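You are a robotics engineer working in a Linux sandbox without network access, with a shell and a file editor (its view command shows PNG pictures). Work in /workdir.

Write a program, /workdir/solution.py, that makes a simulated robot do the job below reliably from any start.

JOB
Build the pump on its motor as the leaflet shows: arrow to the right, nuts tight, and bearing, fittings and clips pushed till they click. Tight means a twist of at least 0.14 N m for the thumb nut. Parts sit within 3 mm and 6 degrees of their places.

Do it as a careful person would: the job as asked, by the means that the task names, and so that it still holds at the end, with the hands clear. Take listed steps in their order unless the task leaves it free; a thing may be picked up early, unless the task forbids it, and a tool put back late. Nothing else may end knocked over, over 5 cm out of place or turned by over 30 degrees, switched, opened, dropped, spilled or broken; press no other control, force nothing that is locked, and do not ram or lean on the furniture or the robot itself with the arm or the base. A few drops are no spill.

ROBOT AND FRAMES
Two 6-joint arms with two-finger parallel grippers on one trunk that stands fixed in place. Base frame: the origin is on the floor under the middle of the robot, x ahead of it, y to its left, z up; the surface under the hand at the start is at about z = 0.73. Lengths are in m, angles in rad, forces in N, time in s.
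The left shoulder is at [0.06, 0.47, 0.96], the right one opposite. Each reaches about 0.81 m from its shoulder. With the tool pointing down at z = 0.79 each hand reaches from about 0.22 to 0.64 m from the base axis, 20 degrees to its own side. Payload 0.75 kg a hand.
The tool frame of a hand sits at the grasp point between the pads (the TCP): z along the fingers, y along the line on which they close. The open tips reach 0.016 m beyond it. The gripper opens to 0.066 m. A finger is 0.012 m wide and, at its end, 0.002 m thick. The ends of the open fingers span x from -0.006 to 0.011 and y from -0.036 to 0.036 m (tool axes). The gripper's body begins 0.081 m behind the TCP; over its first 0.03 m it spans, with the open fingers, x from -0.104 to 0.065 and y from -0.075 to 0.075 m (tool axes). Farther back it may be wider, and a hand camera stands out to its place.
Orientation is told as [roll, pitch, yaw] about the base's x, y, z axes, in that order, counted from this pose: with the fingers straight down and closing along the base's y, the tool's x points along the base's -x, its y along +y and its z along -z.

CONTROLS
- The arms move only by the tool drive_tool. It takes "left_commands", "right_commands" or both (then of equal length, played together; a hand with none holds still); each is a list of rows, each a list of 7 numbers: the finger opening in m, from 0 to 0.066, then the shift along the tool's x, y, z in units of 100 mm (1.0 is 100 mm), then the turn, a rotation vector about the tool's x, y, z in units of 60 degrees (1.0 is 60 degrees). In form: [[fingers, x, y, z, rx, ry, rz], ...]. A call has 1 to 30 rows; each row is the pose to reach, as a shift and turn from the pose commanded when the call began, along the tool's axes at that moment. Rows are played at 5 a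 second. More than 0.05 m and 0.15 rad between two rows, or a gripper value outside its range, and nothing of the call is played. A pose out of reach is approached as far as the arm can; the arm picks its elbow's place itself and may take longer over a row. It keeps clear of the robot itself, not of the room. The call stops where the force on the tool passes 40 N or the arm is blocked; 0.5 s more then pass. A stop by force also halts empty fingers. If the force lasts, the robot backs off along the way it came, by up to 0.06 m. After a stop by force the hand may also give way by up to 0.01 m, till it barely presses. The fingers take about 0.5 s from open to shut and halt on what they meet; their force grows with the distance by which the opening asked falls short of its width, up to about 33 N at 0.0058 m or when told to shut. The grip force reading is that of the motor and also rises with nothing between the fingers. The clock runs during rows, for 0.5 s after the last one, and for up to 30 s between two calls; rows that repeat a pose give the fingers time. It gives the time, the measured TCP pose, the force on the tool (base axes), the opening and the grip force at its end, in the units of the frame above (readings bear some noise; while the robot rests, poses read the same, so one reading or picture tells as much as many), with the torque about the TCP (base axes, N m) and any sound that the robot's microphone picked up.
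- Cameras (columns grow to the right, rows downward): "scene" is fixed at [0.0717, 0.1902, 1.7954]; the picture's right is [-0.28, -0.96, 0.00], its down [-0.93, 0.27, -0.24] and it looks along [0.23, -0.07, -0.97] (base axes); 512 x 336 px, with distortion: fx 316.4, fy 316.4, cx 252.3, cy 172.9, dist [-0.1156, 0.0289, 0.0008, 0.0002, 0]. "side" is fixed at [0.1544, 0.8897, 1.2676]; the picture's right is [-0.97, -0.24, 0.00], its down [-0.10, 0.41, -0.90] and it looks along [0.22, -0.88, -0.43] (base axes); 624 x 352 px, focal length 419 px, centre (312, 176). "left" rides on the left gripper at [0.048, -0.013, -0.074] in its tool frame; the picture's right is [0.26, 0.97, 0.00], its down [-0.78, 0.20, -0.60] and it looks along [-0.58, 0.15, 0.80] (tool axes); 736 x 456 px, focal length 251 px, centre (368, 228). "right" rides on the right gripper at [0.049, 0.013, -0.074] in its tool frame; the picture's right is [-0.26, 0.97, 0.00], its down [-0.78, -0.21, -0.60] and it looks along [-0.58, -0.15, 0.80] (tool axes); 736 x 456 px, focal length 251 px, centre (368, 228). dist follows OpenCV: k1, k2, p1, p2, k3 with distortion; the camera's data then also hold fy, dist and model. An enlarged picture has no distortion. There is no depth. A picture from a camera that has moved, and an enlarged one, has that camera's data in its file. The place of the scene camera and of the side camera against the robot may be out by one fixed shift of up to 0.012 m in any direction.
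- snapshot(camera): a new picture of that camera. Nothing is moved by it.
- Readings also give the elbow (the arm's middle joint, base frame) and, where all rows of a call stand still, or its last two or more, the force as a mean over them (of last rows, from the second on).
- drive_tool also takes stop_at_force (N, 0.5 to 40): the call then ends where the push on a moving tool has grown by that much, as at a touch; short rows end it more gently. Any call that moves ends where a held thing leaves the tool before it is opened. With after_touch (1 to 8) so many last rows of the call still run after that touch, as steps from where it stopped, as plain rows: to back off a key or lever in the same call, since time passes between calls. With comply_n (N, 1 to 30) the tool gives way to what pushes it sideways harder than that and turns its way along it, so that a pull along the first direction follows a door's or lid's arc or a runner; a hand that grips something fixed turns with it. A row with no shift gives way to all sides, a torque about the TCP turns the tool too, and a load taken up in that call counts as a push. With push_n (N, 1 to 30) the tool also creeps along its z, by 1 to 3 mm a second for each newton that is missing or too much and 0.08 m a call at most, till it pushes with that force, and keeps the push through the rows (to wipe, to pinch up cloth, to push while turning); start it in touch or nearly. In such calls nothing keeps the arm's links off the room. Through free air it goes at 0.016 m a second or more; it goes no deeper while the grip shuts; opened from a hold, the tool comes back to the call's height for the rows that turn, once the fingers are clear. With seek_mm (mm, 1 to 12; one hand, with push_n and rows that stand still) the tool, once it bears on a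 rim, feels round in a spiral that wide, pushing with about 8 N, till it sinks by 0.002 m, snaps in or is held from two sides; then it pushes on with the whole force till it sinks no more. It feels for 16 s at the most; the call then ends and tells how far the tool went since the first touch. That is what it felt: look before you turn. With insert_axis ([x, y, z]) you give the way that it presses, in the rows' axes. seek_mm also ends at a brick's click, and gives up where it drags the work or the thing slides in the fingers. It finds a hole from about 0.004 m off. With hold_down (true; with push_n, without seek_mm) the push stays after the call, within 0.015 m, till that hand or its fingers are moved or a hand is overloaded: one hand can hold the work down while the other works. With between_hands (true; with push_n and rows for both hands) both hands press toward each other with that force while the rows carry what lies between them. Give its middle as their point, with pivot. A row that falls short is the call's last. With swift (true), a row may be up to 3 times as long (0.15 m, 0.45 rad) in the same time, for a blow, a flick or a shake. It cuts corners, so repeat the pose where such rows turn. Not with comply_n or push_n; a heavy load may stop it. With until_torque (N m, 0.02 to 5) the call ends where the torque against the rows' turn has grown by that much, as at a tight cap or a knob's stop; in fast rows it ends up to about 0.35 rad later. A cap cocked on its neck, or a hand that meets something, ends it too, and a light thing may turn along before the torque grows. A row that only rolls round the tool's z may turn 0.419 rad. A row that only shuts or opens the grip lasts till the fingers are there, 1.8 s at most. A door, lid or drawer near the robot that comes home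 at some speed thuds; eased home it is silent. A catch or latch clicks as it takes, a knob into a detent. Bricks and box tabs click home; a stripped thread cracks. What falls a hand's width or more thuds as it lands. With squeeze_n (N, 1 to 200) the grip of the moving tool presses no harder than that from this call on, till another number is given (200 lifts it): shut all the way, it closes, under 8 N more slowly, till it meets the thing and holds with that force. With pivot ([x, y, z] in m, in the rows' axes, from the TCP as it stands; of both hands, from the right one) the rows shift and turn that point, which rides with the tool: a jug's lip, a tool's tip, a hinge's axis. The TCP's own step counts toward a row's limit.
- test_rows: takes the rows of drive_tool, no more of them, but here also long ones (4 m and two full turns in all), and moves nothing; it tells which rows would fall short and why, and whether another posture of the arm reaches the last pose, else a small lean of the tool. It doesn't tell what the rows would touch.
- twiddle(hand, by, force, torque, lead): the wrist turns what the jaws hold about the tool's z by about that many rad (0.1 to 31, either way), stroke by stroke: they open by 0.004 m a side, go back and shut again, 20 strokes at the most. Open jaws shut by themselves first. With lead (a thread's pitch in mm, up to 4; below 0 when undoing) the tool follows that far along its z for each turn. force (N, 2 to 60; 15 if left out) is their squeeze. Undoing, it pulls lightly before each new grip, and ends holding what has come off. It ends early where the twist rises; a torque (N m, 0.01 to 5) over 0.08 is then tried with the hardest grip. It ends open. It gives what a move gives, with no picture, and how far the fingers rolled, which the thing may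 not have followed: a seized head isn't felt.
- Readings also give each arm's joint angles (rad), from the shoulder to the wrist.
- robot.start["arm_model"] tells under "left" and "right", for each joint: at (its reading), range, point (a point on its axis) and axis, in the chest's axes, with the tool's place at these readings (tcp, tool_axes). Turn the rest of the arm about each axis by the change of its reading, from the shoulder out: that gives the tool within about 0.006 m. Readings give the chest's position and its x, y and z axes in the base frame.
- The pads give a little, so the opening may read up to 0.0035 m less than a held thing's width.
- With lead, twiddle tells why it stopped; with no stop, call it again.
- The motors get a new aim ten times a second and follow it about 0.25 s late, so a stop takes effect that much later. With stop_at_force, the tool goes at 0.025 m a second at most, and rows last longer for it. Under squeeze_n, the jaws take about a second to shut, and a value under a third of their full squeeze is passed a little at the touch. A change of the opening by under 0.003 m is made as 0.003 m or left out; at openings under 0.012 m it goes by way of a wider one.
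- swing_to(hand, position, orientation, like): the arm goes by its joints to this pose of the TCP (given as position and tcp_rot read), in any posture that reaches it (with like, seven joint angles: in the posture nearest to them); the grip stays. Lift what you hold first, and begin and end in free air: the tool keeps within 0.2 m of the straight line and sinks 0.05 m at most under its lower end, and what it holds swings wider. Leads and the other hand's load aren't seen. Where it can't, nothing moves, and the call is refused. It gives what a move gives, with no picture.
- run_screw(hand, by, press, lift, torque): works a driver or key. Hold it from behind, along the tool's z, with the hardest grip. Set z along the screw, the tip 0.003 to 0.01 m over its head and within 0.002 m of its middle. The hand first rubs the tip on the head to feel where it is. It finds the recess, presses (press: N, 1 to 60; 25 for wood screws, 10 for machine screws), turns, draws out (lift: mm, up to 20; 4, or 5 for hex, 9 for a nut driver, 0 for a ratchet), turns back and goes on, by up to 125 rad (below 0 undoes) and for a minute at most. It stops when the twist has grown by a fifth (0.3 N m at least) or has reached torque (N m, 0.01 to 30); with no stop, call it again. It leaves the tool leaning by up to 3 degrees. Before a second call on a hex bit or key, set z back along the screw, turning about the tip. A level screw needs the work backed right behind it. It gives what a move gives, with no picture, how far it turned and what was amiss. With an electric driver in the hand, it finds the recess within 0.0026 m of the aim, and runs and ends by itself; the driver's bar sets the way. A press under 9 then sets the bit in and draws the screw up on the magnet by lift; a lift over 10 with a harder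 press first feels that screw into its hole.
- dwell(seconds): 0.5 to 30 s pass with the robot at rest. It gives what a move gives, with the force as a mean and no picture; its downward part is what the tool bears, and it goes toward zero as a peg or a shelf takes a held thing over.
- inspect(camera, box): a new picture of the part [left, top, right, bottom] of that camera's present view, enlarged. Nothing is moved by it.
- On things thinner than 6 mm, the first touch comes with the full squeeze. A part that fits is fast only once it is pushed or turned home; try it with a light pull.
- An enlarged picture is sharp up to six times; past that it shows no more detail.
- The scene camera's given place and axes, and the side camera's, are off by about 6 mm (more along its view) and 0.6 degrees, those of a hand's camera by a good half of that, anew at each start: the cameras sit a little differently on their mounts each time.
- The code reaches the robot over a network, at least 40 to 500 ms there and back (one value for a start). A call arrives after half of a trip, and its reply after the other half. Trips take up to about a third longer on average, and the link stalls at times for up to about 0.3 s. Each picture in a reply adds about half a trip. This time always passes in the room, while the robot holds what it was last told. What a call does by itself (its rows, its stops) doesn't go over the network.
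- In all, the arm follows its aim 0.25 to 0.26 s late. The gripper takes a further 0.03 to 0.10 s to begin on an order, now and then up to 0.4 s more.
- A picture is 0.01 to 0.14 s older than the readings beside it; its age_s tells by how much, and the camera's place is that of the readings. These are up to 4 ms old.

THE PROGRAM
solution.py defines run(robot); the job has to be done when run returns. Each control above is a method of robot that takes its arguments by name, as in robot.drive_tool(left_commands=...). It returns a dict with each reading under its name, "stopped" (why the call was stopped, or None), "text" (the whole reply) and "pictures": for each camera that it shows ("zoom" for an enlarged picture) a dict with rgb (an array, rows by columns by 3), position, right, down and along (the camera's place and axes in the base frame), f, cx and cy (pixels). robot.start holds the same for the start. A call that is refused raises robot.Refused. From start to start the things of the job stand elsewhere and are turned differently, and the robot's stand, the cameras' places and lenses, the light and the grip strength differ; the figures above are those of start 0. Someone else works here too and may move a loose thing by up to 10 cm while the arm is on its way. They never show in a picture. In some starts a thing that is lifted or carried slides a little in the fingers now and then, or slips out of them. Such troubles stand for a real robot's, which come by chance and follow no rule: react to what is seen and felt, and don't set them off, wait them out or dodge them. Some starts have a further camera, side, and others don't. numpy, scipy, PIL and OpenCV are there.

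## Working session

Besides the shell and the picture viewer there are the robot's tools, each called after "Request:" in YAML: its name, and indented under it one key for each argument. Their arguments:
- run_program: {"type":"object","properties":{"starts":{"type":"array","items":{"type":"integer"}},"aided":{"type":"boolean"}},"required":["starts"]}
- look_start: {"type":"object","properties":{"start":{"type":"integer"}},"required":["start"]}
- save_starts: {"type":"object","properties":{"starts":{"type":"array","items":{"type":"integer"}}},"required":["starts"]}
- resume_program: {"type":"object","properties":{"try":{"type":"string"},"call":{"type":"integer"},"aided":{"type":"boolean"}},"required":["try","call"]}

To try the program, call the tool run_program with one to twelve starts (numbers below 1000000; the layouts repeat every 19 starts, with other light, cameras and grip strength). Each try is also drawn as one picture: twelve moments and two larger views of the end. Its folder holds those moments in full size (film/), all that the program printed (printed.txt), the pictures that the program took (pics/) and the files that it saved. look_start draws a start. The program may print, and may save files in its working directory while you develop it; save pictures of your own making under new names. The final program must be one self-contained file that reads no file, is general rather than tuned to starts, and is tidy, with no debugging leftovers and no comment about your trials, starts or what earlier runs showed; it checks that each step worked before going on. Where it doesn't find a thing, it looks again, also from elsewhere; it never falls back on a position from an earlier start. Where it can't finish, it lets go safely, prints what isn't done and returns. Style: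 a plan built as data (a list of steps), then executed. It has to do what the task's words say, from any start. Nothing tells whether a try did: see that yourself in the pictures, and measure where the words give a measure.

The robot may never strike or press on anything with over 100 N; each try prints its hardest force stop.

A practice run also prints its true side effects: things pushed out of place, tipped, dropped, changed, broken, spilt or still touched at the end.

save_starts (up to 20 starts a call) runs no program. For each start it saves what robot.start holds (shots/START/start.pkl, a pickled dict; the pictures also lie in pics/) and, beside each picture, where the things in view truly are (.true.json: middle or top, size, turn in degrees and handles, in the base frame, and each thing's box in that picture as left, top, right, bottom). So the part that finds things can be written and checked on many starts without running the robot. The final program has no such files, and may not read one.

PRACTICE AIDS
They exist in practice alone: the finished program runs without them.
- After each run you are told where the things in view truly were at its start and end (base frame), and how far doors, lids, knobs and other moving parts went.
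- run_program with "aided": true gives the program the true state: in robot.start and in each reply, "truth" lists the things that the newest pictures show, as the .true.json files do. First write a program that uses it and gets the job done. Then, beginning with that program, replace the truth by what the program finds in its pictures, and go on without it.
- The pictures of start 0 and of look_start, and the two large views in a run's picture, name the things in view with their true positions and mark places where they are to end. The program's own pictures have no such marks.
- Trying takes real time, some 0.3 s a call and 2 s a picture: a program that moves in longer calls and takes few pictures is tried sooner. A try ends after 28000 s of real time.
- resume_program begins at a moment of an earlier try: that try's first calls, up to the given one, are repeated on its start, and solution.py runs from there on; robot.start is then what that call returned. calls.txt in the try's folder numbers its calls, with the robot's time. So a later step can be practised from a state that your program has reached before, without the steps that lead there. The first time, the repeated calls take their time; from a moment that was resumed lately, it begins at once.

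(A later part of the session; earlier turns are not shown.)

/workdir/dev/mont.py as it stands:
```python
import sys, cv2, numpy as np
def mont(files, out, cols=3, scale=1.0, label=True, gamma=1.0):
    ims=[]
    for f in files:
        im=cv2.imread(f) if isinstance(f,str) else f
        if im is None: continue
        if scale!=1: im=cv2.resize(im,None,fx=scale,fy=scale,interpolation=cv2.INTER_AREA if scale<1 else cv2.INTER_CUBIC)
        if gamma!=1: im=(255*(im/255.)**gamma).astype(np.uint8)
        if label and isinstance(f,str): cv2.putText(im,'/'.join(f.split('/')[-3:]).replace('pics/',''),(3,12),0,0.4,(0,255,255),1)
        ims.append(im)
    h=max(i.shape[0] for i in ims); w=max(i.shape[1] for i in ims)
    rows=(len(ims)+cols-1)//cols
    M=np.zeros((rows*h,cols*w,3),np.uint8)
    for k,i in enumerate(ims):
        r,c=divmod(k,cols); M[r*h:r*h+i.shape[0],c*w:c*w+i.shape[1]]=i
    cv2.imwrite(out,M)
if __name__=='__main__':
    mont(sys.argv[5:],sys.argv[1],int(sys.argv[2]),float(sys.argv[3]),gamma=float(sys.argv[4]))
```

```bash
cd /workdir && cat src/d_view.py src/e_models.py
```

```text
# ---------------------------------------------------------------- pictures and model fitting

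BINS = 12


class View:
    """A picture without distortion, and its camera's pose in some frame."""

    def __init__(self, picture, pose=None):
        self.rgb = np.asarray(picture["rgb"])
        self.f, self.centre = picture["f"], np.array([picture["cx"], picture["cy"]]) - 0.5
        self.size = np.array(self.rgb.shape[1::-1])
        axes = np.array([picture["right"], picture["down"], picture["along"]]).T
        self.pose = frame(Rotation.from_matrix(axes).as_matrix(), picture["position"]) if pose is None else pose
        self.cache = {}

    def placed(self, pose):
        view = object.__new__(View)
        view.__dict__.update(self.__dict__, pose=pose)
        return view

    def project(self, points):
        local = apply(inv(self.pose), points)
        depth = np.maximum(local[..., 2:], 1e-4)
        return self.centre + self.f * local[..., :2] / depth, depth[..., 0]

    def rays(self, pixels):
        flat = (np.asarray(pixels, float) - self.centre) / self.f
        return np.concatenate([flat, np.ones_like(flat[..., :1])], axis=-1) @ self.pose[:3, :3].T

    def on_plane(self, pixels, z):
        rays = self.rays(pixels)
        return self.pose[:3, 3] + rays * (z - self.pose[2, 3]) / np.minimum(rays[..., 2:], -1e-6)

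    def holds(self, pixels, border=3):
        return np.all((pixels > border) & (pixels < self.size - 1 - border), axis=-1)

    def smooth(self):
        if "smooth" not in self.cache:
            self.cache["smooth"] = cv2.GaussianBlur(self.rgb.astype(np.float32), (0, 0), 1.0)
        return self.cache["smooth"]

    def colours(self, points):
        return sample(self.smooth(), self.project(points)[0][None])[0]

    def slopes(self):
        """The picture's slopes along columns and rows, in units of its grain."""
        if "slopes" not in self.cache:
            mix = np.array([[1, 1, 1], [1.5, -1.5, 0], [0.75, 0.75, -1.5]], np.float32)
            image = np.sqrt(self.smooth() + 12) @ mix.T
            pair = [cv2.Sobel(image, cv2.CV_32F, *order, ksize=3) for order in ((1, 0), (0, 1))]
            grain = np.quantile(np.sqrt((pair[0] ** 2 + pair[1] ** 2).sum(axis=2))[::3, ::3], 0.4)
            self.cache["slopes"] = [slope / max(float(grain), 0.4) for slope in pair]
        return self.cache["slopes"]

    def responses(self, cell):
        """For each direction a coarse map of how clearly an edge runs across it nearby."""
        if cell not in self.cache:
            gx, gy = self.slopes()
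            xx, yy, xy = (cv2.blur((a * b).sum(axis=2), (3, 3)) for a, b in ((gx, gx), (gy, gy), (gx, gy)))
            strength = np.sqrt(np.hypot(xx - yy, 2 * xy))
            clear = (strength ** 2 / (strength ** 2 + 16)).astype(np.float32)
            direction = 0.5 * np.arctan2(2 * xy, xx - yy)
            maps = []
            for k in range(BINS):
                facing = np.clip((np.cos(2 * (direction - k * np.pi / BINS)) - 0.7) / 0.25, 0, 1)
                near = cv2.dilate((clear * facing).astype(np.float32), np.ones((cell | 1, cell | 1)))
                near = cv2.GaussianBlur(near, (0, 0), 0.45 * cell)
                maps.append(near[cell // 2::cell, cell // 2::cell])
            maps = np.array(maps)
            self.cache[cell] = maps - 0.5 * cv2.blur(maps.mean(axis=0), (5, 5))
        return self.cache[cell]


def sample(image, pixels):
    return cv2.remap(image, pixels.astype(np.float32), None, cv2.INTER_LINEAR, borderMode=cv2.BORDER_REPLICATE)


class Trace:
    """The model's edge points that a view should show, and the picture's edges beside them."""

    def __init__(self, shape, pose, view, blockers=None, spacing=5, border=4):
        eye = view.pose[:3, 3]
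        own_eye = apply(inv(pose), eye)
        points, tangents = shape.outline(own_eye)
        pixels, depth = view.project(apply(pose, points))
        along = view.project(apply(pose, points + 1e-4 * tangents))[0] - pixels
        length = np.linalg.norm(along, axis=1) * depth / view.f / 1e-4
        index = np.flatnonzero(view.holds(pixels, border) & (depth > 0.01) & (length > 0.15))
        index = index[~shape.hides(points[index], own_eye, -0.06 * MM)]
        if blockers is not None:
            index = index[~blockers.hides(apply(pose, points[index]), eye, 0.8 * MM)]
        cells = np.floor(pixels[index] / spacing) @ (1, 4096)
        index = index[np.sort(np.unique(cells, return_index=True)[1])]
        self.view, self.index, self.points = view, index, points[index]
        self.pixels, self.normals = pixels[index], unit(along[index])[:, ::-1] * (1, -1)
        self.offsets = self.strengths = np.zeros((0, 1))

    def search(self, reach):
        if not len(self.points):
            return self
        steps = np.arange(-reach - 1, reach + 2)
        nx, ny = self.normals.T[:, :, None, None]
        line = self.pixels[:, None] + steps[:, None] * self.normals[:, None]
        beside = self.normals[:, None, ::-1] * (1, -1)
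        gx, gy = (sum(sample(g, line + k * beside) for k in (-2, 0, 2)) / 3 for g in self.view.slopes())
        across = np.linalg.norm(gx * nx + gy * ny, axis=2)
        askew = np.linalg.norm(gx * ny - gy * nx, axis=2)
        before, here, after = across[:, :-2], across[:, 1:-1], across[:, 2:]
        peak = (here >= before) & (here > after) & (here > 1.7) & (askew[:, 1:-1] < 0.5 * here + 0.4)
        strength = np.where(peak & self.view.holds(line[:, 1:-1], 1), here, 0)
        fine = steps[1:-1] + 0.5 * (before - after) / np.minimum(before - 2 * here + after, -1e-6)
        best = np.argsort(-strength, axis=1)[:, :4]
        self.strengths = np.take_along_axis(strength, best, axis=1)
        self.offsets = np.take_along_axis(fine, best, axis=1)
        return self

    def misses(self, pose, scale):
        """For each point the distance in pixels to its likeliest edge, and that edge's weight."""
        pixels = self.view.project(apply(pose, self.points))[0]
        miss = self.offsets - ((pixels - self.pixels) * self.normals).sum(axis=1, keepdims=True)
        clear = self.strengths ** 2 / (self.strengths ** 2 + 9)
        rank = self.strengths / (self.strengths.max(axis=1, keepdims=True) + 1e-9)
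        weight = clear * rank ** 0.3 * np.exp(-0.5 * np.minimum(miss / scale, 30) ** 2)
        best = np.arange(len(miss)), weight.argmax(axis=1)
        return miss[best], weight[best]

    def jacobian(self, pose):
        view, points = self.view, apply(pose, self.points)
        local = apply(inv(view.pose), points)
        slope = np.column_stack([self.normals, -(self.normals * local[:, :2]).sum(axis=1) / local[:, 2]])
        slope = view.f / local[:, 2:] * slope @ view.pose[:3, :3].T
        return np.hstack([slope, np.cross(points - pose[:3, 3], slope)])


class Fit:
    """A model's pose, drawn onto the pictures' edges from a guess and held by a prior."""

    def __init__(self, shape, views, guess, prior, cov, blockers=None, reaches=(10, 5, 3)):
        self.pose, hold = guess, np.linalg.inv(cov)
        for reach in reaches:
            self.traces = [Trace(shape, self.pose, v, blockers).search(reach) for v in views]
            traces = [t for t in self.traces if len(t.points)]
            for scale in np.geomspace(0.6 * reach, max(0.25 * reach, 1.0), 5):
                info, pull = hold.copy(), hold @ gap(prior, self.pose)
                for trace in traces:
                    miss, weight = trace.misses(self.pose, scale)
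                    rows = trace.jacobian(self.pose)
                    weighted = rows.T * weight / (2.0 * scale) ** 2
                    info += weighted @ rows
                    pull += weighted @ miss
                self.pose = moved(self.pose, np.linalg.solve(info, pull))
        weights = np.concatenate([t.misses(self.pose, 1.5)[1] for t in traces] + [np.zeros(0)])
        off = gap(self.pose, prior)
        self.cov, self.count = np.linalg.inv(info), len(weights)
        self.support = float(weights.sum() / (len(weights) + 8))
        self.surprise = float(np.sqrt(off @ hold @ off))
        self.merit = self.support - 0.004 * self.surprise ** 2


def slides(shape, pose, view, reach, blockers=None, cell=4, count=3):
    """The best places for the model when it slides across the picture, as (score, pose)."""
    trace = Trace(shape, pose, view, blockers, spacing=2 * cell, border=-reach // 2)
    if len(trace.points) < 6:
        return []
    span = int(reach / cell) + 1
    pad = 2 * span + 2
    maps = np.pad(view.responses(cell), ((0, 0), (pad, pad), (pad, pad)), constant_values=0.1)
    bins = np.round(np.arctan2(*trace.normals.T[::-1]) * BINS / np.pi).astype(int) % BINS
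    cells = np.round((trace.pixels - cell // 2) / cell).astype(int) + pad - span
    score = sum(maps[k, v:v + 2 * span + 1, u:u + 2 * span + 1] for k, (u, v) in zip(bins, cells))
    score = (score / (len(bins) + 4)).astype(np.float32)
    peaks = np.argwhere(score >= cv2.dilate(score, np.ones((5, 5))))
    middle, depth = view.project(apply(pose, trace.points.mean(axis=0)))
    found = []
    for v, u in sorted(peaks, key=lambda p: -score[tuple(p)])[:count]:
        slide = view.rays(middle + (np.array([u, v]) - span) * cell) - view.rays(middle)
        found.append((float(score[v, u]), moved(pose, slide * depth)))
    return found


def locate(shape, views, guesses, cov, reach, blockers=None, tries=4, prior=None, cell=4, reaches=(16, 10, 5, 3)):
    """The best fit of the model within about `reach` metres of one of the guesses."""
    view, starts = views[0], []
    for guess in guesses:
        pixels = int(min(reach * view.f / view.project(guess[:3, 3])[1], 300)) + 4
        starts += [(*found, guess) for found in slides(shape, guess, view, pixels, blockers, cell)]
    starts.sort(key=lambda start: -start[0])
    starts = [s for s in starts[:tries] if s[0] > 0.7 * starts[0][0]] or [(0, guesses[0], guesses[0])]
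    fits = [Fit(shape, views, pose, guess if prior is None else prior, cov, blockers, reaches)
            for _, pose, guess in starts]
    return max(fits, key=lambda fit: fit.merit)
# ---------------------------------------------------------------- the gripper, the motor and the parts

TIP = np.array([2.4, 0.0, 16.0]) * MM
WIDEST = 0.066
STUDS = corners(22)
BORES = circle(16, 4)


def box(x0, x1, y0, y1):
    return [(x0, y0), (x1, y0), (x1, y1), (x0, y1)]


def finger(side):
    """One shut finger in the tool's frame: a wedge with a window, on its carriage."""
    def spot(x, z, outer=False):
        return x, side * (min(2.1 + 0.43 * (16 - z), 25) if outer else 0.14 + 0.1 * (16 - z)), z
    tip, root = [(-2.7, 16), (7.4, 16)], [(-18.1, -28), (15.8, -28)]
    shape = Shape().line(spot(*tip[0]), spot(*tip[1])).line(spot(*tip[1], True), spot(*root[1], True))
    for a, b in [*zip(tip, root), ((1.1, -1.9), (-8.0, -28)), ((1.1, -1.9), (6.3, -28))]:
        shape.line(spot(*a), spot(*b))
    heel = [(-18.1, -28), (16, -29), (26, -36), (30, -45), (27, -53), (-24, -46), (-22, -55)]
    for outline in (tip + root, heel, box(-19, 20, -76, -50)):
        shape.solid([spot(*corner, outer) for corner in outline for outer in (False, True)])
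    return shape


FINGERS = {side: finger(side) for side in (-1, 1)}
PALM = (Shape().block(box(-21, 22, -75, 75), -106, -74).block(box(-33, 33, -36, 36), -160, -100)
        .block(box(-106, -30, -28, 28), -140, -92).block(box(22, 67, -27, 27), -92, -64))


def fingers(opening):
    return Shape().add(FINGERS[-1], shift(y=-opening / 2)).add(FINGERS[1], shift(y=opening / 2))


def motor_shape():
    shape = Shape().prism(box(-55, 55, -62, 62), 0, 8).drum(38, 8, 38, 32)
    shape.drum(29.5, 32, 29.5, 85, rims=(True, False)).slab(29, 5, 85, 90)
    shape.drum(4, 90, 4, 100.2, rims=(False, True)).ring(3.2, 101)
    for stud in STUDS:
        shape.drum(2.3, 90, 2.3, 164.9, stud, rims=(False, False)).ball(2.3, (*stud, 164.9))
    for screw in box(-45, 45, -52, 52):
        shape.ring(4.5, 9, screw)
    return shape


def plate_shape(low, high, rings=()):
    shape = Shape().slab(29, 5.1, low, high)
    for radius, centres in [(3.1, STUDS), *rings]:
        for centre in centres:
            shape.ring(radius, high, centre)
    return shape


def bearing_shape():
    shape = Shape().drum(14.5, 0, 14.5, 14)
    for radius in (13.55, 10.45, 9.16, 4.29):
        shape.ring(radius, 14)
    return shape


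def cartridge_shape():
    shape = Shape().drum(5.4, 0, 6, 0.6, rims=(True, False)).drum(6, 0.6, 6, 16.4)
    return shape.drum(6, 16.4, 5.4, 17, rims=(False, False)).drum(4.6, 17, 4.6, 17.7)


def cover_shape():
    arrow = [(19.2, 0), (3.7, 9.3), (3.7, 3.2), (-17.5, 3.2), (-17.5, -3.2), (3.7, -3.2), (3.7, -9.3)]
    shape = plate_shape(0, 30).loop(arrow, 30)
    port = Shape().drum(9, 29, 9, 37, rims=(True, False)).drum(11.5, 37, 11.5, 40).ring(6.6, 40)
    for side in (-1, 1):
        shape.add(port, frame(rot(side * 90 * DEG * Y), (0, 0, 15 * MM)))
    return shape


def nut_shape():
    return Shape().drum(7, 0, 7, 5).drum(10, 5, 10, 14).ring(2.84, 14)


def fitting_shape():
    shape = Shape().drum(4.7, 0, 6.2, 1.5).drum(6.2, 1.5, 6.2, 10, rims=(False, True))
    shape.ring(6.3, 3.9).ring(6.3, 5.8).drum(11.1, 10, 11.1, 13).drum(9, 13, 9, 18)
    shape.prism(circle(13.86, 6, phase=30 * DEG), 18, 30).drum(6.1, 30, 6.1, 37)
    return shape.drum(6.9, 37, 6, 44).drum(6.9, 44, 6, 51).drum(6.4, 51, 4.9, 54)


def clip_shape():
    flat = Shape().prism(box(-14, 14, 21.6, 34), -6.5, 6.5)
    for low, high in ((3.6, 6.5), (-6.5, -3.6)):
        flat.prism(box(-14, 14, 18, 21.6), low, high)
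        for s in (-1, 1):
            flat.prism([(14 * s, 0), (14 * s, 18), (9.6 * s, 18), (9.6 * s, 2.8), (11.6 * s, 0)], low, high)
    return Shape().add(flat, turn(90 * DEG * X))


MOTOR = motor_shape()
```

```bash
cd /workdir && cat src/f_kin.py src/g_arm.py
```

```text
# ---------------------------------------------------------------- arm geometry

JOINTS = [0, 1, 3, 4, 5, 6]
FINGERS_DOWN = np.diag([-1.0, 1.0, -1.0])


class Linkage:
    """Waist, shoulder, elbow and a spherical wrist, from the robot's own account of them."""

    def __init__(self, model, chest):
        self.zero, self.limits, points, axes = (np.array(model[key], float)[JOINTS]
                                                for key in ("at", "range", "point", "axis"))
        self.points, self.axes = points + chest, unit(axes)
        tool_axes = Rotation.from_matrix(np.transpose(model["tool_axes"])).as_matrix()
        self.tool = frame(tool_axes, np.add(model["tcp"], chest))
        straight_wrist = self.zero * (1, 1, 1, 0, 0, 0)
        self.tool, self.points, self.axes = self.forward(straight_wrist)
        self.zero = straight_wrist
        self.shoulder = self.points[1]
        self.upper, self.fore = self.points[2] - self.shoulder, self.points[4] - self.points[2]
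        self.length = norm(self.upper) + norm(self.fore)
        self.wrist_in_tool = apply(inv(self.tool), self.points[4])

    def forward(self, angles):
        """The tool's pose, and a point and the direction of each joint's axis."""
        chain, points, axes = np.eye(4), [], []
        for point, axis, angle in zip(self.points, self.axes, angles - self.zero):
            points.append(apply(chain, point))
            axes.append(chain[:3, :3] @ axis)
            spin = rot(axis * angle)
            chain = chain @ frame(spin, point - spin @ point)
        return chain @ self.tool, np.array(points), np.array(axes)

    def jacobian(self, angles):
        tool, points, axes = self.forward(angles)
        return np.hstack([np.cross(axes, tool[:3, 3] - points), axes]).T

    def slack(self, poses):
        """How much farther the wrist could go from the shoulder."""
        wrist = poses[..., :3, :3] @ self.wrist_in_tool + poses[..., :3, 3]
        return self.length - np.linalg.norm(wrist - self.shoulder, axis=-1)

    def solve(self, poses):
        """Joint angles for each pose, with the elbow up; not a number where it is out of reach."""
        def about(axis, a, b):
            return np.arctan2(np.cross(a, b) @ axis, (a * b).sum(axis=-1) - (a @ axis) * (b @ axis))

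        def spin(axis, angle):
            cross, angle = cross_matrix(axis), np.asarray(angle)[..., None, None]
            return np.eye(3) + np.sin(angle) * cross + (1 - np.cos(angle)) * (cross @ cross)
        reach = poses[..., :3, :3] @ self.wrist_in_tool + poses[..., :3, 3] - self.shoulder
        cosine = ((reach ** 2).sum(axis=-1) - self.upper @ self.upper - self.fore @ self.fore) / (
            2 * norm(self.upper) * norm(self.fore))
        waist_axis, pitch_axis, elbow_axis, roll_axis, bend_axis, spin_axis = self.axes
        elbow = np.arccos(np.where(np.abs(cosine) < 1, cosine, np.nan)) - about(elbow_axis, self.upper, self.fore)
        waist = about(waist_axis, self.upper + self.fore, reach)
        pitch = about(pitch_axis, self.upper + spin(elbow_axis, elbow) @ self.fore,
                      (spin(waist_axis, -waist) @ reach[..., None])[..., 0])
        arm = spin(waist_axis, waist) @ spin(pitch_axis, pitch) @ spin(elbow_axis, elbow)
        basis = np.column_stack([roll_axis, bend_axis, np.cross(roll_axis, bend_axis)])
        rest = basis.T @ np.swapaxes(arm, -1, -2) @ poses[..., :3, :3] @ self.tool[:3, :3].T @ basis
        wrist = (np.arctan2(rest[..., 1, 0], -rest[..., 2, 0]), np.arccos(np.clip(rest[..., 0, 0], -1, 1)),
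                 np.arctan2(rest[..., 0, 1], rest[..., 0, 2]) * np.sign(spin_axis @ roll_axis))
        return self.zero + np.stack([waist, pitch, elbow, *wrist], axis=-1)
# ---------------------------------------------------------------- moving an arm

FRICTION_BAND = np.array([4.0, 10.0, 5.5, 2.0, 3.0, 5.0]) * 1e-3
REST_SCATTER = np.array([1.5, 2.0, 2.0, 3.0, 3.0, 3.0]) * 1e-3
STIFFNESS = np.array([70.0, 255.0, 200.0, 10.0, 55.0, 10.0])
ROW_SHIFT, ROW_TURN = 0.045, 0.135


class Friction:
    """Learns by how much each joint rests short of its aim: a sag, and a band against its motion."""

    def __init__(self):
        self.state = np.column_stack([np.zeros(6), FRICTION_BAND])
        self.cov = np.array([np.diag([0.01, 0.25 * band]) ** 2 for band in FRICTION_BAND])

    def offset(self, way):
        return self.state[:, 0] + way * self.state[:, 1]

    def forget(self, sag):
        self.cov[:, 0, 0] += sag ** 2

    def learn(self, miss, travel, way):
        self.forget(0.0006 + 0.012 * norm(travel))
        self.cov[:, 1, 1] += (0.02 * FRICTION_BAND) ** 2
        for j in range(6):
            sliding = abs(way[j]) == 1 and travel[j] * way[j] > 0.002
            pushed = np.sign(travel[j]) if abs(travel[j]) > 0.002 else 0.0
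            row = np.array([1.0, pushed or way[j]])
            noise = REST_SCATTER[j] ** 2 * (1 if sliding else 3)
            gain = self.cov[j] @ row / (row @ self.cov[j] @ row + noise)
            self.state[j] += gain * (miss[j] - row @ self.state[j])
            self.cov[j] -= np.outer(gain, row @ self.cov[j])
        self.state[:, 1] = np.clip(self.state[:, 1], 0.4 * FRICTION_BAND, 1.6 * FRICTION_BAND)


class Errors:
    """A Kalman filter over what the readings miss: each arm's joint offsets, play and tool mount, and
    the motor's pose."""

    PLAY = np.array([2.5, 1.5, 1.5, 2.0, 2.0, 2.0]) * 1e-3
    MOTOR = slice(36, 42)

    def __init__(self):
        arm = [0.015, 0.007, 0.007, 0.06, 0.06, 0.06, *self.PLAY, *[0.001] * 3, *[0.005] * 3]
        self.cov = np.diag(arm + arm + [0.1, 0.1, 0.002, 0.002, 0.002, 0.04]) ** 2
        self.state, self.motor_guess = np.zeros(42), shift(0.45, 0, TABLE)

    def block(self, side, k):
        first = 18 * HANDS.index(side) + 6 * k
        return slice(first, first + 6)

    def joints(self, side):
        return self.state[self.block(side, 0)] + self.state[self.block(side, 1)]

    def mount(self, side):
        return moved(np.eye(4), self.state[self.block(side, 2)])

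    def motor(self):
        return moved(self.motor_guess, self.state[self.MOTOR])

    def loosen(self, side, travel):
        """After a move the play seen before it says less."""
        play, kept = self.block(side, 1), 0.9 * np.exp(-np.abs(travel) / 0.06)
        self.state[play] *= kept
        self.cov[play] *= kept[:, None]
        self.cov[:, play] *= kept
        self.cov[play, play] += np.diag((1 - kept ** 2) * self.PLAY ** 2)

    def slope(self, arm, point, on_motor):
        """How each error would seem to move a thing at that point, as the arm's camera sees it."""
        tool, slope, lever = arm.tool(), np.zeros((6, 42)), np.eye(6)
        lever[:3, 3:] = -cross_matrix(point - tool[:3, 3])
        slope[:, self.block(arm.side, 0)] = slope[:, self.block(arm.side, 1)] = arm.linkage.jacobian(arm.posture())
        slope[:, self.block(arm.side, 2)] = np.kron(np.eye(2), tool[:3, :3])
        slope = -lever @ slope
        if on_motor:
            slope[:, self.MOTOR] = np.eye(6)
            slope[:3, 39:] = -cross_matrix(point - self.motor()[:3, 3])
        return slope

    def update(self, slope, prior_cov, step, cov):
        """Takes in a fit that moved by `step` from its prior and left the covariance `cov`."""
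        gain = self.cov @ slope.T @ np.linalg.inv(prior_cov)
        change = gain @ step
        self.state += change
        self.cov += np.diag((0.04 * change) ** 2) - gain @ (prior_cov - cov) @ gain.T


class Arm:
    """One arm, driven by its joints. `errors` holds what sight has shown to be wrong in its readings."""

    def __init__(self, robot, side, errors):
        self.robot, self.side, self.errors = robot, side, errors
        self.linkage = Linkage(robot.start["arm_model"][side], robot.start["chest position"])
        self.friction = Friction()
        self.read(robot.start)
        self.aim, self.jaws = self.joints.copy(), WIDEST
        self.picture = View(robot.start["pictures"][side])
        self.camera = inv(self.linkage.forward(self.joints)[0]) @ self.picture.pose
        self.held = None

    def read(self, reply):
        def get(name):
            return reply[f"{self.side}_{name}"]
        self.joints, self.opening = np.array(get("joint angles"))[JOINTS], get("opening")
        self.force = np.array(reply.get(f"{self.side}_mean force") or get("wrist_force"))
        self.torque, self.reply = np.array(get("torque")), reply

    def posture(self):
        return self.joints + self.errors.joints(self.side)

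    def tool_at(self, posture):
        return self.linkage.forward(posture)[0] @ self.errors.mount(self.side)

    def tool(self):
        return self.tool_at(self.posture())

    def posture_for(self, tool):
        return self.linkage.solve(tool @ inv(self.errors.mount(self.side)))

    def send(self, aims, jaws=None, **options):
        """Plays the joint aims, one a row; tells why the robot stopped, if it did."""
        jaws = np.broadcast_to(self.jaws if jaws is None else jaws, len(aims))
        before = self.joints
        for first in range(0, len(aims), 30):
            origin = inv(self.linkage.forward(self.aim)[0])
            steps = [origin @ self.linkage.forward(aim)[0] for aim in aims[first:first + 30]]
            rows = [[float(v) for v in (width, *step[:3, 3] * 10, *rotvec(step) / (60 * DEG))]
                    for width, step in zip(jaws[first:], steps)]
            self.read(self.robot.drive_tool(**{f"{self.side}_commands": rows}, **options))
            self.aim, self.jaws = aims[first + len(rows) - 1], rows[-1][0]
            if self.reply["stopped"]:
                self.aim = self.joints + self.friction.offset(0)
                self.friction.forget(0.02)
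                break
        self.errors.loosen(self.side, self.joints - before)
        return self.reply["stopped"]

    def spaced(self, aims):
        """The aims, with rows put between those that lie too far apart."""
        rows = [self.aim]
        for aim in aims:
            start, count = rows[-1], 0
            while True:
                count += 1
                part = [start + (aim - start) * k / count for k in range(count + 1)]
                poses = [self.linkage.forward(q)[0] for q in part]
                steps = [gap(b, a) for a, b in zip(poses, poses[1:])]
                if all(norm(s[:3]) < ROW_SHIFT and norm(s[3:]) < ROW_TURN for s in steps):
                    break
            rows += part[1:]
        return rows[1:]

    def follow(self, postures, free=True, settle=3, **options):
        """Goes through the postures, each joint led by its friction, and comes to rest at the last."""
        before, shown = self.joints, self.errors.joints(self.side)
        goals = np.array(postures) - shown
        aims, way = [], np.zeros(6)
        for step, goal in zip(np.diff([before, *goals], axis=0), goals):
            way = np.clip(np.where(way * step < 0, 0, way) + step / 0.001, -1, 1)
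            aims.append(goal + self.friction.offset(way))
        aims = self.spaced(aims + aims[-1:] * settle + [goals[-1] + self.friction.offset(0)])
        stopped = self.send(aims, **options)
        if free and not stopped:
            self.friction.learn(goals[-1] + self.friction.offset(way) - self.joints, self.joints - before, way)
        return stopped

    def line(self, start, end, pace):
        """Postures on the straight way between two tool poses, `pace` metres apart."""
        step = gap(end, start)
        count = int(np.ceil(max(norm(step[:3]), 0.2 * norm(step[3:]), 1e-9) / pace))
        postures = self.posture_for(np.array([blend(start, end, (k + 1) / count) for k in range(count)]))
        if np.isnan(postures).any():
            raise Setback("out of reach")
        return postures

    def glide(self, tool, pace=0.008, **options):
        return self.follow(self.line(self.tool(), tool, pace), **options)

    def grip(self, width, **options):
        return self.send([self.aim] * 3, np.clip(width, 0, WIDEST), **options)

    def look(self, points=None, margin=0.01, most=5.0):
        """A picture of the hand's camera, enlarged round the points; its pose is in the tool's frame."""
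        if points is None:
            return View(self.robot.snapshot(camera=self.side)["pictures"][self.side], self.camera)
        pixels, depth = self.picture.placed(self.tool() @ self.camera).project(points)
        size = self.picture.size
        pad = (margin * self.picture.f / depth)[:, None]
        low, high = np.clip((pixels - pad).min(axis=0), 0, size), np.clip((pixels + pad).max(axis=0), 0, size)
        half = size / 2 * np.clip(((high - low) / size).max(), 1 / most, 1)
        middle = np.clip((low + high) / 2, half, size - half)
        window = [int(round(v)) for v in (*(middle - half), *(middle + half))]
        return View(self.robot.inspect(camera=self.side, box=window)["pictures"]["zoom"], self.camera)
```

```bash
cd /workdir && cat src/h_sight.py dev/hook.py dev/x_survey.py dev/env.py dev/build.sh
```

```text
# ---------------------------------------------------------------- seeing

PARKED = {"left": (0.17, 0.29, 1.06), "right": (0.17, -0.29, 1.06)}
GOOD_FIT = 0.38


def leaning(yaw, lean):
    """The tool's axes when its camera's side, lowered by `lean`, faces away from the direction `yaw`."""
    return rot(yaw * Z) @ rot(-lean * Y) @ FINGERS_DOWN


def tilts(angle):
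    return [np.zeros(3), *(s * angle * axis for axis in (X, Y, Z) for s in (-1, 1))]


class Eyes:
    """Fits the models to the hand cameras' pictures and keeps the arms' errors up to date."""

    def __init__(self, errors):
        self.errors, self.pump = errors, MOTOR

    def blockers(self, arm, with_held=True):
        shape = fingers(arm.opening)
        if arm.held and with_held:
            shape.add(arm.held.kind.shape, arm.held.pose)
        return Shape().add(shape, arm.tool(), edges=False)

    def find_fingers(self, arm):
        """Sets the camera's place against the fingers from a picture of them."""
        for width in (0.044, 0.036, 0.052):
            arm.grip(width)
            arm.grip(width)
            view = arm.look(apply(arm.tool(), [TIP - 0.012 * Z + s * width / 2 * Y for s in (-1, 1)]), 0.012)
            cov = spread((0.003, 0.003, 0.006), 0.4 * DEG, view.pose, -view.pose[:3, 3])
            guesses = [moved(np.eye(4), depth * view.pose[:3, 2]) for depth in (0, -0.005, 0.005, -0.01, 0.01)]
            fit = locate(fingers(arm.opening), [view], guesses, cov, 0.008, tries=6, prior=np.eye(4))
            note("fingers", fit)
            if fit.support > 0.45:
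                arm.camera = inv(fit.pose) @ arm.camera
                return
        raise Setback(f"the {arm.side} camera doesn't show its fingers")

    def sight(self, arm, view, shape, prior, own_cov=None, guesses=None, reach=None, blockers=None):
        """The fit of a model near its prior pose. Without a covariance of its own it stands on the motor."""
        tool = arm.tool()
        view = view.placed(tool @ view.pose)
        slope = self.errors.slope(arm, prior[:3, 3], own_cov is None)
        cov = slope @ self.errors.cov @ slope.T + spread(0.0003, 0.1 * DEG) + (0 if own_cov is None else own_cov)
        blockers = blockers or self.blockers(arm)
        reach = reach or 3 * np.sqrt(np.trace(cov[:3, :3]) / 3) + 0.001
        fit = locate(shape, [view], guesses or [prior], cov, reach, blockers, prior=prior)
        fit.good = fit.support > GOOD_FIT and fit.surprise < 6
        if fit.good:
            self.errors.update(slope, cov, gap(fit.pose, prior), fit.cov)
            fit.seen = arm.tool() @ inv(tool) @ fit.pose
        note("sight", fit)
        return fit

    def see_pump(self, arm, view=None, rough=False):
        motor = self.errors.motor()
        view = view or arm.look(apply(motor, np.vstack(self.pump.hulls)), 0.04 if rough else 0.008)
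        guesses = [moved(motor, (0, 0, 0, *tilt)) for tilt in tilts(4 * DEG)] if rough else None
        return self.sight(arm, view, self.pump, motor, guesses=guesses, reach=0.05 if rough else None)

    def spot_motor(self, arm):
        """Searches a wide picture for the motor; tells where it seems to stand, or None."""
        view = arm.look()
        view = view.placed(arm.tool() @ view.pose)
        guesses = [shift(x, y, TABLE) for x in (0.35, 0.43, 0.51, 0.59) for y in np.arange(-0.32, 0.33, 0.08)]
        guesses = [g for g in guesses if view.holds(view.project(g[:3, 3] + 0.05 * Z)[0], 30)]
        cov = spread((0.06, 0.06, 0.02), 4 * DEG)
        fit = locate(MOTOR, [view], guesses, cov, 0.05, self.blockers(arm), tries=8, cell=2, reaches=(8, 5, 3))
        note("spot", fit)
        return fit.pose if fit.support > GOOD_FIT else None
import os,pickle,time,sys,json
sys.path.insert(0,'/workdir/dev')
np.set_printoptions(precision=2,suppress=True,linewidth=200)
KK=np.array([1000]*3+[57.3]*3)
_out=open('out.txt','w'); _t0=time.time(); _calls=[0]
def log(*a):
    print(f'[{_calls[0]} {time.time()-_t0:.0f}s]',*a,file=_out); _out.flush()
def draw(view,items,gamma=0.7,blockers=None):
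    im=(255*(view.rgb[:,:,::-1]/255.)**gamma).astype(np.uint8).copy()
    for shape,pose in items:
        t=Trace(shape,pose,view,blockers).search(3)
        if not len(t.points): continue
        m,w=t.misses(pose,1.5)
        for p,ww in zip(t.pixels,w): cv2.circle(im,(int(p[0]*16),int(p[1]*16)),18,(0,255,0) if ww>0.3 else (255,0,255),-1,cv2.LINE_AA,4)
    return im
_n=[0]
def drawfit(fit,name):
    os.makedirs('fits',exist_ok=True); t=fit.traces[0]; im=(255*(t.view.rgb[:,:,::-1]/255.)**.7).astype(np.uint8).copy()
    if len(t.points):
        w=t.misses(fit.pose,1.5)[1]
        for p,ww in zip(t.view.project(apply(fit.pose,t.points))[0],w): cv2.circle(im,(int(p[0]*16),int(p[1]*16)),18,(0,255,0) if ww>0.3 else (255,0,255),-1,cv2.LINE_AA,4)
    _n[0]+=1; f=f'fits/{_n[0]:04d}_{name}.jpg'; cv2.putText(im,f'{_n[0]} {name} s={fit.support:.2f} z={fit.surprise:.1f}',(4,448),0,.6,(0,255,255),2); cv2.imwrite(f,im,[1,88]); return _n[0]
class Proxy:
    def __init__(s,r): s._r=r; s.start=r.start; s.Refused=r.Refused; s.last=r.start
    def __getattr__(s,n):
        f=getattr(s._r,n)
        def g(**k):
            _calls[0]+=1; r=f(**k)
            if 'truth' in r: s.truth=r['truth']
            extra=[x for x in r if 'sound' in x or 'hear' in x]
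            if r.get('stopped') or extra: log('   ROBOT',n,r.get('stopped'),[(x,r[x]) for x in extra])
            s.last=r; return r
        return g
def pack(v): return (cv2.imencode('.jpg',v.rgb,[1,97,cv2.IMWRITE_JPEG_SAMPLING_FACTOR,cv2.IMWRITE_JPEG_SAMPLING_FACTOR_444])[1],v.f,v.centre,v.pose)
def note(name,fit): log(name,drawfit(fit,name),f's={fit.support:.2f} z={fit.surprise:.1f} n={fit.count}',fit.pose[:3,3]*1000)
def aimed(arm,point,yaw,lean,distance):
    R=leaning(yaw,lean); ray=R@arm.camera[:3,:3]@unit([0,-.42,1]); return frame(R,point-ray*distance-R@arm.camera[:3,3])
def run(robot):
    robot=Proxy(robot); E=Errors(); arms={h:Arm(robot,h,E) for h in HANDS}; eyes=Eyes(E); views=[]
    def go(arm,P):
        q=arm.posture_for(P); assert not np.isnan(q).any(),P; arm.follow([q])
    def park(arm): go(arm,frame(leaning(heading(np.array(PARKED[arm.side])-arm.linkage.shoulder),0),PARKED[arm.side]))
    for arm in arms.values(): park(arm); eyes.find_fingers(arm); arm.grip(WIDEST)
    for k,arm in enumerate(arms.values()):
        s=1 if arm.side=='left' else -1
        go(arm,frame(leaning(0,0),(.37,.05*s,1.06)))
        if k==0:
            P=eyes.spot_motor(arm); E.motor_guess=shift(*P[:2,3],TABLE)
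        c=E.motor()[:3,3]+.08*Z; a=heading(c-arm.linkage.shoulder)
        for i,(yaw,lean,d) in enumerate([(0,.45,.3),(.6,.4,.24),(-.6,.4,.24),(0,.75,.23),(1.2,.2,.24),(0,.45,.22)]):
            P=aimed(arm,c,a+yaw*s,lean,d)
            while arm.linkage.slack(P)<.02: P=moved(P,unit(arm.linkage.shoulder-P[:3,3])*(1,1,0)*.01)
            go(arm,P); f=eyes.see_pump(arm,rough=i<2); log('   ',P[:3,3],gap(f.pose,E.motor())*KK,E.state[E.block(arm.side,0)]*57.3,E.state[36:]*KK)
        for x,y,lean in[(x,y*s,l) for y in(.12,.42) for x,l in((.27,0),(.33,.45))]:
            go(arm,frame(leaning(.26*s,lean),(x,y,1.04)))
            for box in([0,0,368,228],[368,0,736,228],None):
                r=robot.inspect(camera=arm.side,box=box) if box else robot.snapshot(camera=arm.side)
                v=View(list(r['pictures'].values())[0],arm.tool()@arm.camera); views.append((pack(v),arm.tool()))
        park(arm)
    pickle.dump((views,E.motor(),E.state),open('views.pkl','wb'))
import glob,sys,pickle,os,json,time
for _f in sorted(glob.glob('/workdir/src/*.py')):
    exec(compile(open(_f).read(),_f,'exec'),globals())
np.set_printoptions(precision=3,suppress=True,linewidth=170)
sys.path.insert(0,'/workdir/dev')
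from mont import mont
def draw(view,items,gamma=0.7,blockers=None):
    im=(255*(view.rgb[:,:,::-1]/255.)**gamma).astype(np.uint8).copy()
    for shape,pose in items:
        t=Trace(shape,pose,view,blockers).search(3)
        if not len(t.points): continue
        m,w=t.misses(pose,1.5)
        for p,ww in zip(t.pixels,w):
            cv2.circle(im,(int(p[0]*16),int(p[1]*16)),20,(0,255,0) if ww>0.3 else (255,0,255),-1,cv2.LINE_AA,4)
    return im
def loadlog(n):
    d=glob.glob(f'/workdir/runs/{n:03d}_*')[0]
    return pickle.load(open(d+'/log.pkl','rb'))
def zooms(log): return [r['pictures']['zoom'] for n,k,r in log if n=='inspect']
def fitparams(build,params,free,views,poses,cov,iters=4,reach=(12,8,5,3,3),blockers=None,sig=2.0):
    """joint fit of shape parameters and one pose per view"""
    params=dict(params); p0=dict(params); pri=list(poses); poses=list(poses); hold=np.linalg.inv(cov)
    for R in reach:
        sh=build(**params); alts=[build(**{**params,k:params[k]+1e-3}) for k in free]
        n=len(free); N=n+6*len(views)
        data=[]
        for v,P in zip(views,poses):
            t=Trace(sh,P,v,blockers,spacing=3).search(R); eye=apply(inv(P),v.pose[:3,3])
            base=sh.outline(eye)[0]
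            D=np.array([(a.outline(eye)[0][t.index]-t.points)/1e-3 if len(a.outline(eye)[0])==len(base) else 0*t.points for a in alts]).reshape(n,len(t.index),3)
            data.append((t,t.points.copy(),D))
        dp=np.zeros(n)
        for scale in np.geomspace(.6*R,max(.25*R,.8),6):
            H=np.zeros((N,N)); g=np.zeros(N); H[:n,:n]+=np.eye(n)/sig**2; g[:n]+=np.array([p0[k]-params[k] for k in free]-dp)/sig**2
            for i,(t,pts,D) in enumerate(data):
                t.points=pts+np.tensordot(dp,D,1); P=poses[i]
                m,w=t.misses(P,scale); J=t.jacobian(P); Jp=np.einsum('ij,kij->ik',J[:,:3]@P[:3,:3],D)
                A=np.zeros((len(m),N)); A[:,:n]=Jp; A[:,n+6*i:n+6*i+6]=J
                H+=(A.T*w)@A/scale**2; g+=(A.T*w)@m/scale**2
                s=slice(n+6*i,n+6*i+6); H[s,s]+=hold; g[s]+=hold@gap(pri[i],P)
            d=np.linalg.solve(H,g); dp+=d[:n]
            poses=[moved(P,d[n+6*i:n+6*i+6]) for i,P in enumerate(poses)]
        for k,x in zip(free,dp): params[k]+=x
    sd=np.sqrt(np.diag(np.linalg.inv(H))[:n])
    print(', '.join(f'{k}={params[k]:.2f}({s:.2f})' for k,s in zip(free,sd)))
    return params,poses
def fitgen(items,p,free,sig,reach=(12,8,5,3,3),blockers=None,verbose=True):
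    """items(p)->[(shape,pose,view)]; numeric fit of the named parameters"""
    p=dict(p); p0=dict(p); s=np.array([sig.get(k,2.) if isinstance(sig,dict) else sig for k in free])
    for R in reach:
        base=items(p); alts=[items({**p,k:p[k]+1e-3}) for k in free]; data=[]
        for i,(sh,P,v) in enumerate(base):
            t=Trace(sh,P,v,blockers,spacing=3).search(R)
            if not len(t.points): continue
            J=np.zeros((len(t.points),len(free))); n0=len(sh.outline(apply(inv(P),v.pose[:3,3]))[0])
            for j,a in enumerate(alts):
                sh2,P2,v2=a[i]; o=sh2.outline(apply(inv(P2),v2.pose[:3,3]))[0]
                if len(o)==n0: J[:,j]=((v2.project(apply(P2,o[t.index]))[0]-t.pixels)*t.normals).sum(1)/1e-3
            data.append((t,P,J,t.offsets.copy()))
        dp=np.zeros(len(free))
        for scale in np.geomspace(.6*R,max(.25*R,.8),7):
            H=np.diag(1/s**2); g=(np.array([p0[k]-p[k] for k in free])-dp)/s**2; W=[]
            for t,P,J,o in data:
                t.offsets=o-(J@dp)[:,None]; m,w=t.misses(P,scale); H=H+(J.T*w)@J/scale**2; g=g+(J.T*w)@m/scale**2; W.append(w.mean())
            dp+=np.linalg.solve(H,g)
        for k,x in zip(free,dp): p[k]+=x
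    sd=np.sqrt(np.diag(np.linalg.inv(H)))
    if verbose: print(', '.join(f'{k}={p[k]:.2f}({x:.2f})' for k,x in zip(free,sd)),'| support',np.round(W,2))
    return p
def P6(p,n): return frame(rot(np.array([p[n+k] for k in 'abc'])*DEG),np.array([p[n+k] for k in 'xyz'])*MM)
def scatter(xs,ys,title='',size=(310,230),cols=None,lines=False):
    im=np.full((size[1],size[0],3),255,np.uint8); xs=np.asarray(xs,float); ys=np.asarray(ys,float)
    x0,x1,y0,y1=xs.min(),xs.max()+1e-9,ys.min(),ys.max()+1e-9
    P=lambda x,y:(int(10+(x-x0)/(x1-x0)*(size[0]-20)),int(size[1]-10-(y-y0)/(y1-y0)*(size[1]-35)))
    cv2.line(im,P(0,y0),P(0,y1),(200,200,200)); cv2.line(im,P(x0,0),P(x1,0),(200,200,200))
    for k,(x,y) in enumerate(zip(xs,ys)):
        cv2.circle(im,P(x,y),2,cols[k] if cols is not None else (0,0,0),-1)
        if lines and k: cv2.line(im,P(xs[k-1],ys[k-1]),P(x,y),(150,150,150))
    cv2.putText(im,f'{title} x[{x0:.1f},{x1:.1f}] y[{y0:.1f},{y1:.1f}]',(3,12),0,.38,(0,0,180),1); cv2.rectangle(im,(0,0),size,(0,0,0))
    return im
def note(*a): pass
def unpack(p):
    v=object.__new__(View); v.__dict__.update(rgb=cv2.imdecode(p[0],1),f=p[1],centre=p[2],pose=p[3],size=np.array([736,456]),cache={}); return v
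#!/bin/bash
# usage: build.sh [extra dev files]  -> /workdir/solution.py
cd /workdir; { for f in src/*.py; do cat $f; echo; echo; done; for f in "$@"; do cat dev/$f; echo; done; } > solution.py; python3 -m py_compile solution.py && wc -l solution.py
```

View /workdir/start0/pics/000_scene.png

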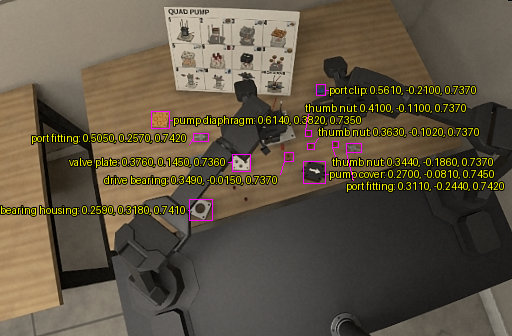

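View /workdir/start0/pics/000_side.png

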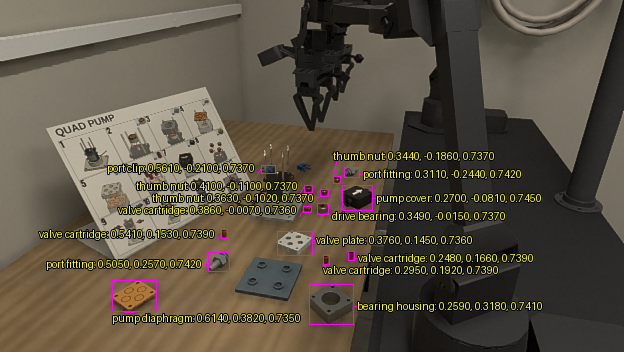

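```bash
cd /workdir && cat dev/t20.py dev/t21.py dev/mont.py; ls shots/0 shots/0/pics runs/013_start0; cat shots/0/pics/*scene*.true.json | head -c 3000
```

```text
from env import *
views,M,state=pickle.load(open(sys.argv[1]+'/views.pkl','rb'))
xs=np.arange(.80,.1,-.002); ys=np.arange(.7,-.7,-.002)
G=np.stack([*np.meshgrid(xs,ys,indexing='ij'),np.full((len(xs),len(ys)),.737)],-1)
ims=[]
for k in range(2,12,3):
    v=unpack(views[k][0]); px,d=v.project(G); im=sample(v.rgb,px); im[~v.holds(px)]=0; ims+= [v.rgb[:,:,::-1],np.ascontiguousarray(im[:,:,::-1])]
mont(ims,'m.png',4,.65,gamma=.8)
from env import *
xs=np.arange(.72,.16,-.001); ys=np.arange(.68,-.68,-.001)
G=np.stack([*np.meshgrid(xs,ys,indexing='ij'),np.full((len(xs),len(ys)),.738)],-1)
ims=[]
for s,k in((0,2),(14,8),(0,14)):
    views,M,state=pickle.load(open(f'../runs/013_start{s}/views.pkl','rb'))
    v=unpack(views[k][0]); px,d=v.project(G); im=sample(v.smooth()*0+v.rgb,px); ok=v.holds(px)
    L=np.log(im+6); f=np.dstack([L[...,1],L[...,0]-L[...,1],L[...,2]-L[...,1]]); wood=ok&(f[...,2]<-.18)&(f[...,1]>.08)
    print(np.median(f[wood],0),np.quantile(f[wood],[.02,.98],axis=0)); f-=np.median(f[wood],0); f[~ok]=0
    sl=np.s_[150:,:900] if k<12 else np.s_[150:,460:]
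    ims+=[np.ascontiguousarray(im[sl][:,:,::-1].astype(np.uint8)),np.clip(128+np.dstack([f[...,2]*250,f[...,0]*60,f[...,1]*350]),0,255).astype(np.uint8)[sl]]
mont(ims,'m.png',2,1)
import sys, cv2, numpy as np
def mont(files, out, cols=3, scale=1.0, label=True, gamma=1.0):
    ims=[]
    for f in files:
        im=cv2.imread(f) if isinstance(f,str) else f
        if im is None: continue
        if scale!=1: im=cv2.resize(im,None,fx=scale,fy=scale,interpolation=cv2.INTER_AREA if scale<1 else cv2.INTER_CUBIC)
        if gamma!=1: im=(255*(im/255.)**gamma).astype(np.uint8)
        if label and isinstance(f,str): cv2.putText(im,'/'.join(f.split('/')[-3:]).replace('pics/',''),(3,12),0,0.4,(0,255,255),1)
        ims.append(im)
    h=max(i.shape[0] for i in ims); w=max(i.shape[1] for i in ims)
    rows=(len(ims)+cols-1)//cols
    M=np.zeros((rows*h,cols*w,3),np.uint8)
    for k,i in enumerate(ims):
        r,c=divmod(k,cols); M[r*h:r*h+i.shape[0],c*w:c*w+i.shape[1]]=i
    cv2.imwrite(out,M)
if __name__=='__main__':
    mont(sys.argv[5:],sys.argv[1],int(sys.argv[2]),float(sys.argv[3]),gamma=float(sys.argv[4]))
runs/013_start0:
calls.txt
film
film.png
fits
out.txt
pics
printed.txt
solution.py
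views.pkl

shots/0:
pics
start.pkl

shots/0/pics:
000_left.json
000_left.png
000_left.true.json
000_right.json
000_right.png
000_right.true.json
000_scene.json
000_scene.png
000_scene.true.json
000_side.json
000_side.png
000_side.true.json
{"time_s": 0.0, "things": [{"name": "bearing housing", "centre": [0.259, 0.318, 0.741], "size": [0.058, 0.058, 0.022], "yaw": -129.0, "tilt": 0, "foot_top_z": [0.73, 0.752], "box": [189, 199, 212, 220]}, {"name": "pump diaphragm", "centre": [0.614, 0.382, 0.735], "size": [0.058, 0.058, 0.011], "yaw": 68.0, "tilt": 0, "foot_top_z": [0.73, 0.741], "box": [151, 111, 169, 128]}, {"name": "valve plate", "centre": [0.376, 0.145, 0.736], "size": [0.058, 0.058, 0.012], "yaw": -18.0, "tilt": 0, "foot_top_z": [0.73, 0.742], "box": [232, 154, 250, 171]}, {"name": "valve cartridge", "centre": [0.248, 0.166, 0.739], "size": [0.012, 0.012, 0.018], "yaw": -177.0, "tilt": 0, "foot_top_z": [0.73, 0.748]}, {"name": "valve cartridge", "centre": [0.295, 0.192, 0.739], "size": [0.012, 0.012, 0.018], "yaw": 119.0, "tilt": 0, "foot_top_z": [0.73, 0.748]}, {"name": "valve cartridge", "centre": [0.541, 0.153, 0.739], "size": [0.012, 0.012, 0.018], "yaw": 93.0, "tilt": 0, "foot_top_z": [0.73, 0.748]}, {"name": "valve cartridge", "centre": [0.386, -0.007, 0.736], "size": [0.012, 0.012, 0.018], "yaw": -105.0, "tilt": 90, "foot_top_z": [0.729, 0.743]}, {"name": "pump cover", "centre": [0.27, -0.081, 0.745], "size": [0.058, 0.058, 0.03], "yaw": -123.0, "tilt": 0, "foot_top_z": [0.73, 0.76], "box": [303, 161, 325, 183]}, {"name": "drive bearing", "centre": [0.349, -0.015, 0.737], "size": [0.029, 0.029, 0.014], "yaw": 174.0, "tilt": 0, "foot_top_z": [0.73, 0.744], "box": [284, 152, 293, 161]}, {"name": "thumb nut", "centre": [0.363, -0.102, 0.737], "size": [0.02, 0.02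, 0.014], "yaw": 104.0, "tilt": 0, "foot_top_z": [0.73, 0.744], "box": [307, 143, 314, 149]}, {"name": "thumb nut", "centre": [0.344, -0.186, 0.737], "size": [0.02, 0.02, 0.014], "yaw": 27.0, "tilt": 0, "foot_top_z": [0.73, 0.744], "box": [332, 141, 338, 147]}, {"name": "thumb nut", "centre": [0.477, -0.168, 0.737], "size": [0.02, 0.02, 0.014], "yaw": -171.0, "tilt": 0, "foot_top_z": [0.73, 0.744]}, {"name": "thumb nut", "centre": [0.41, -0.11, 0.737], "size": [0.02, 0.02, 0.014], "yaw": 145.0, "tilt": 0, "foot_top_z": [0.73, 0.744], "box": [305, 130, 311, 136]}, {"name": "port fitting", "centre": [0.505, 0.257, 0.742], "size": [0.024, 0.028, 0.054], "yaw": 76.0, "tilt": 90, "foot_top_z": [0.73, 0.754], "box": [193, 133, 208, 141]}, {"name": "port clip", "centre": [0.561, -0.21, 0.737], "size": [0.013, 0.028, 0.034], "yaw": 168.0, "tilt": 90, "foot_top_z": [0.73, 0.743], "box": [316, 84, 325, 95]}, {"name": "port fitting", "centre": [0.311, -0.244, 0.742], "size": [0.024, 0.028, 0.054], "yaw": 54.0, "tilt": 90, "foot_top_z": [0.73, 0.754], "box": [346, 143, 361, 152]}]}
```

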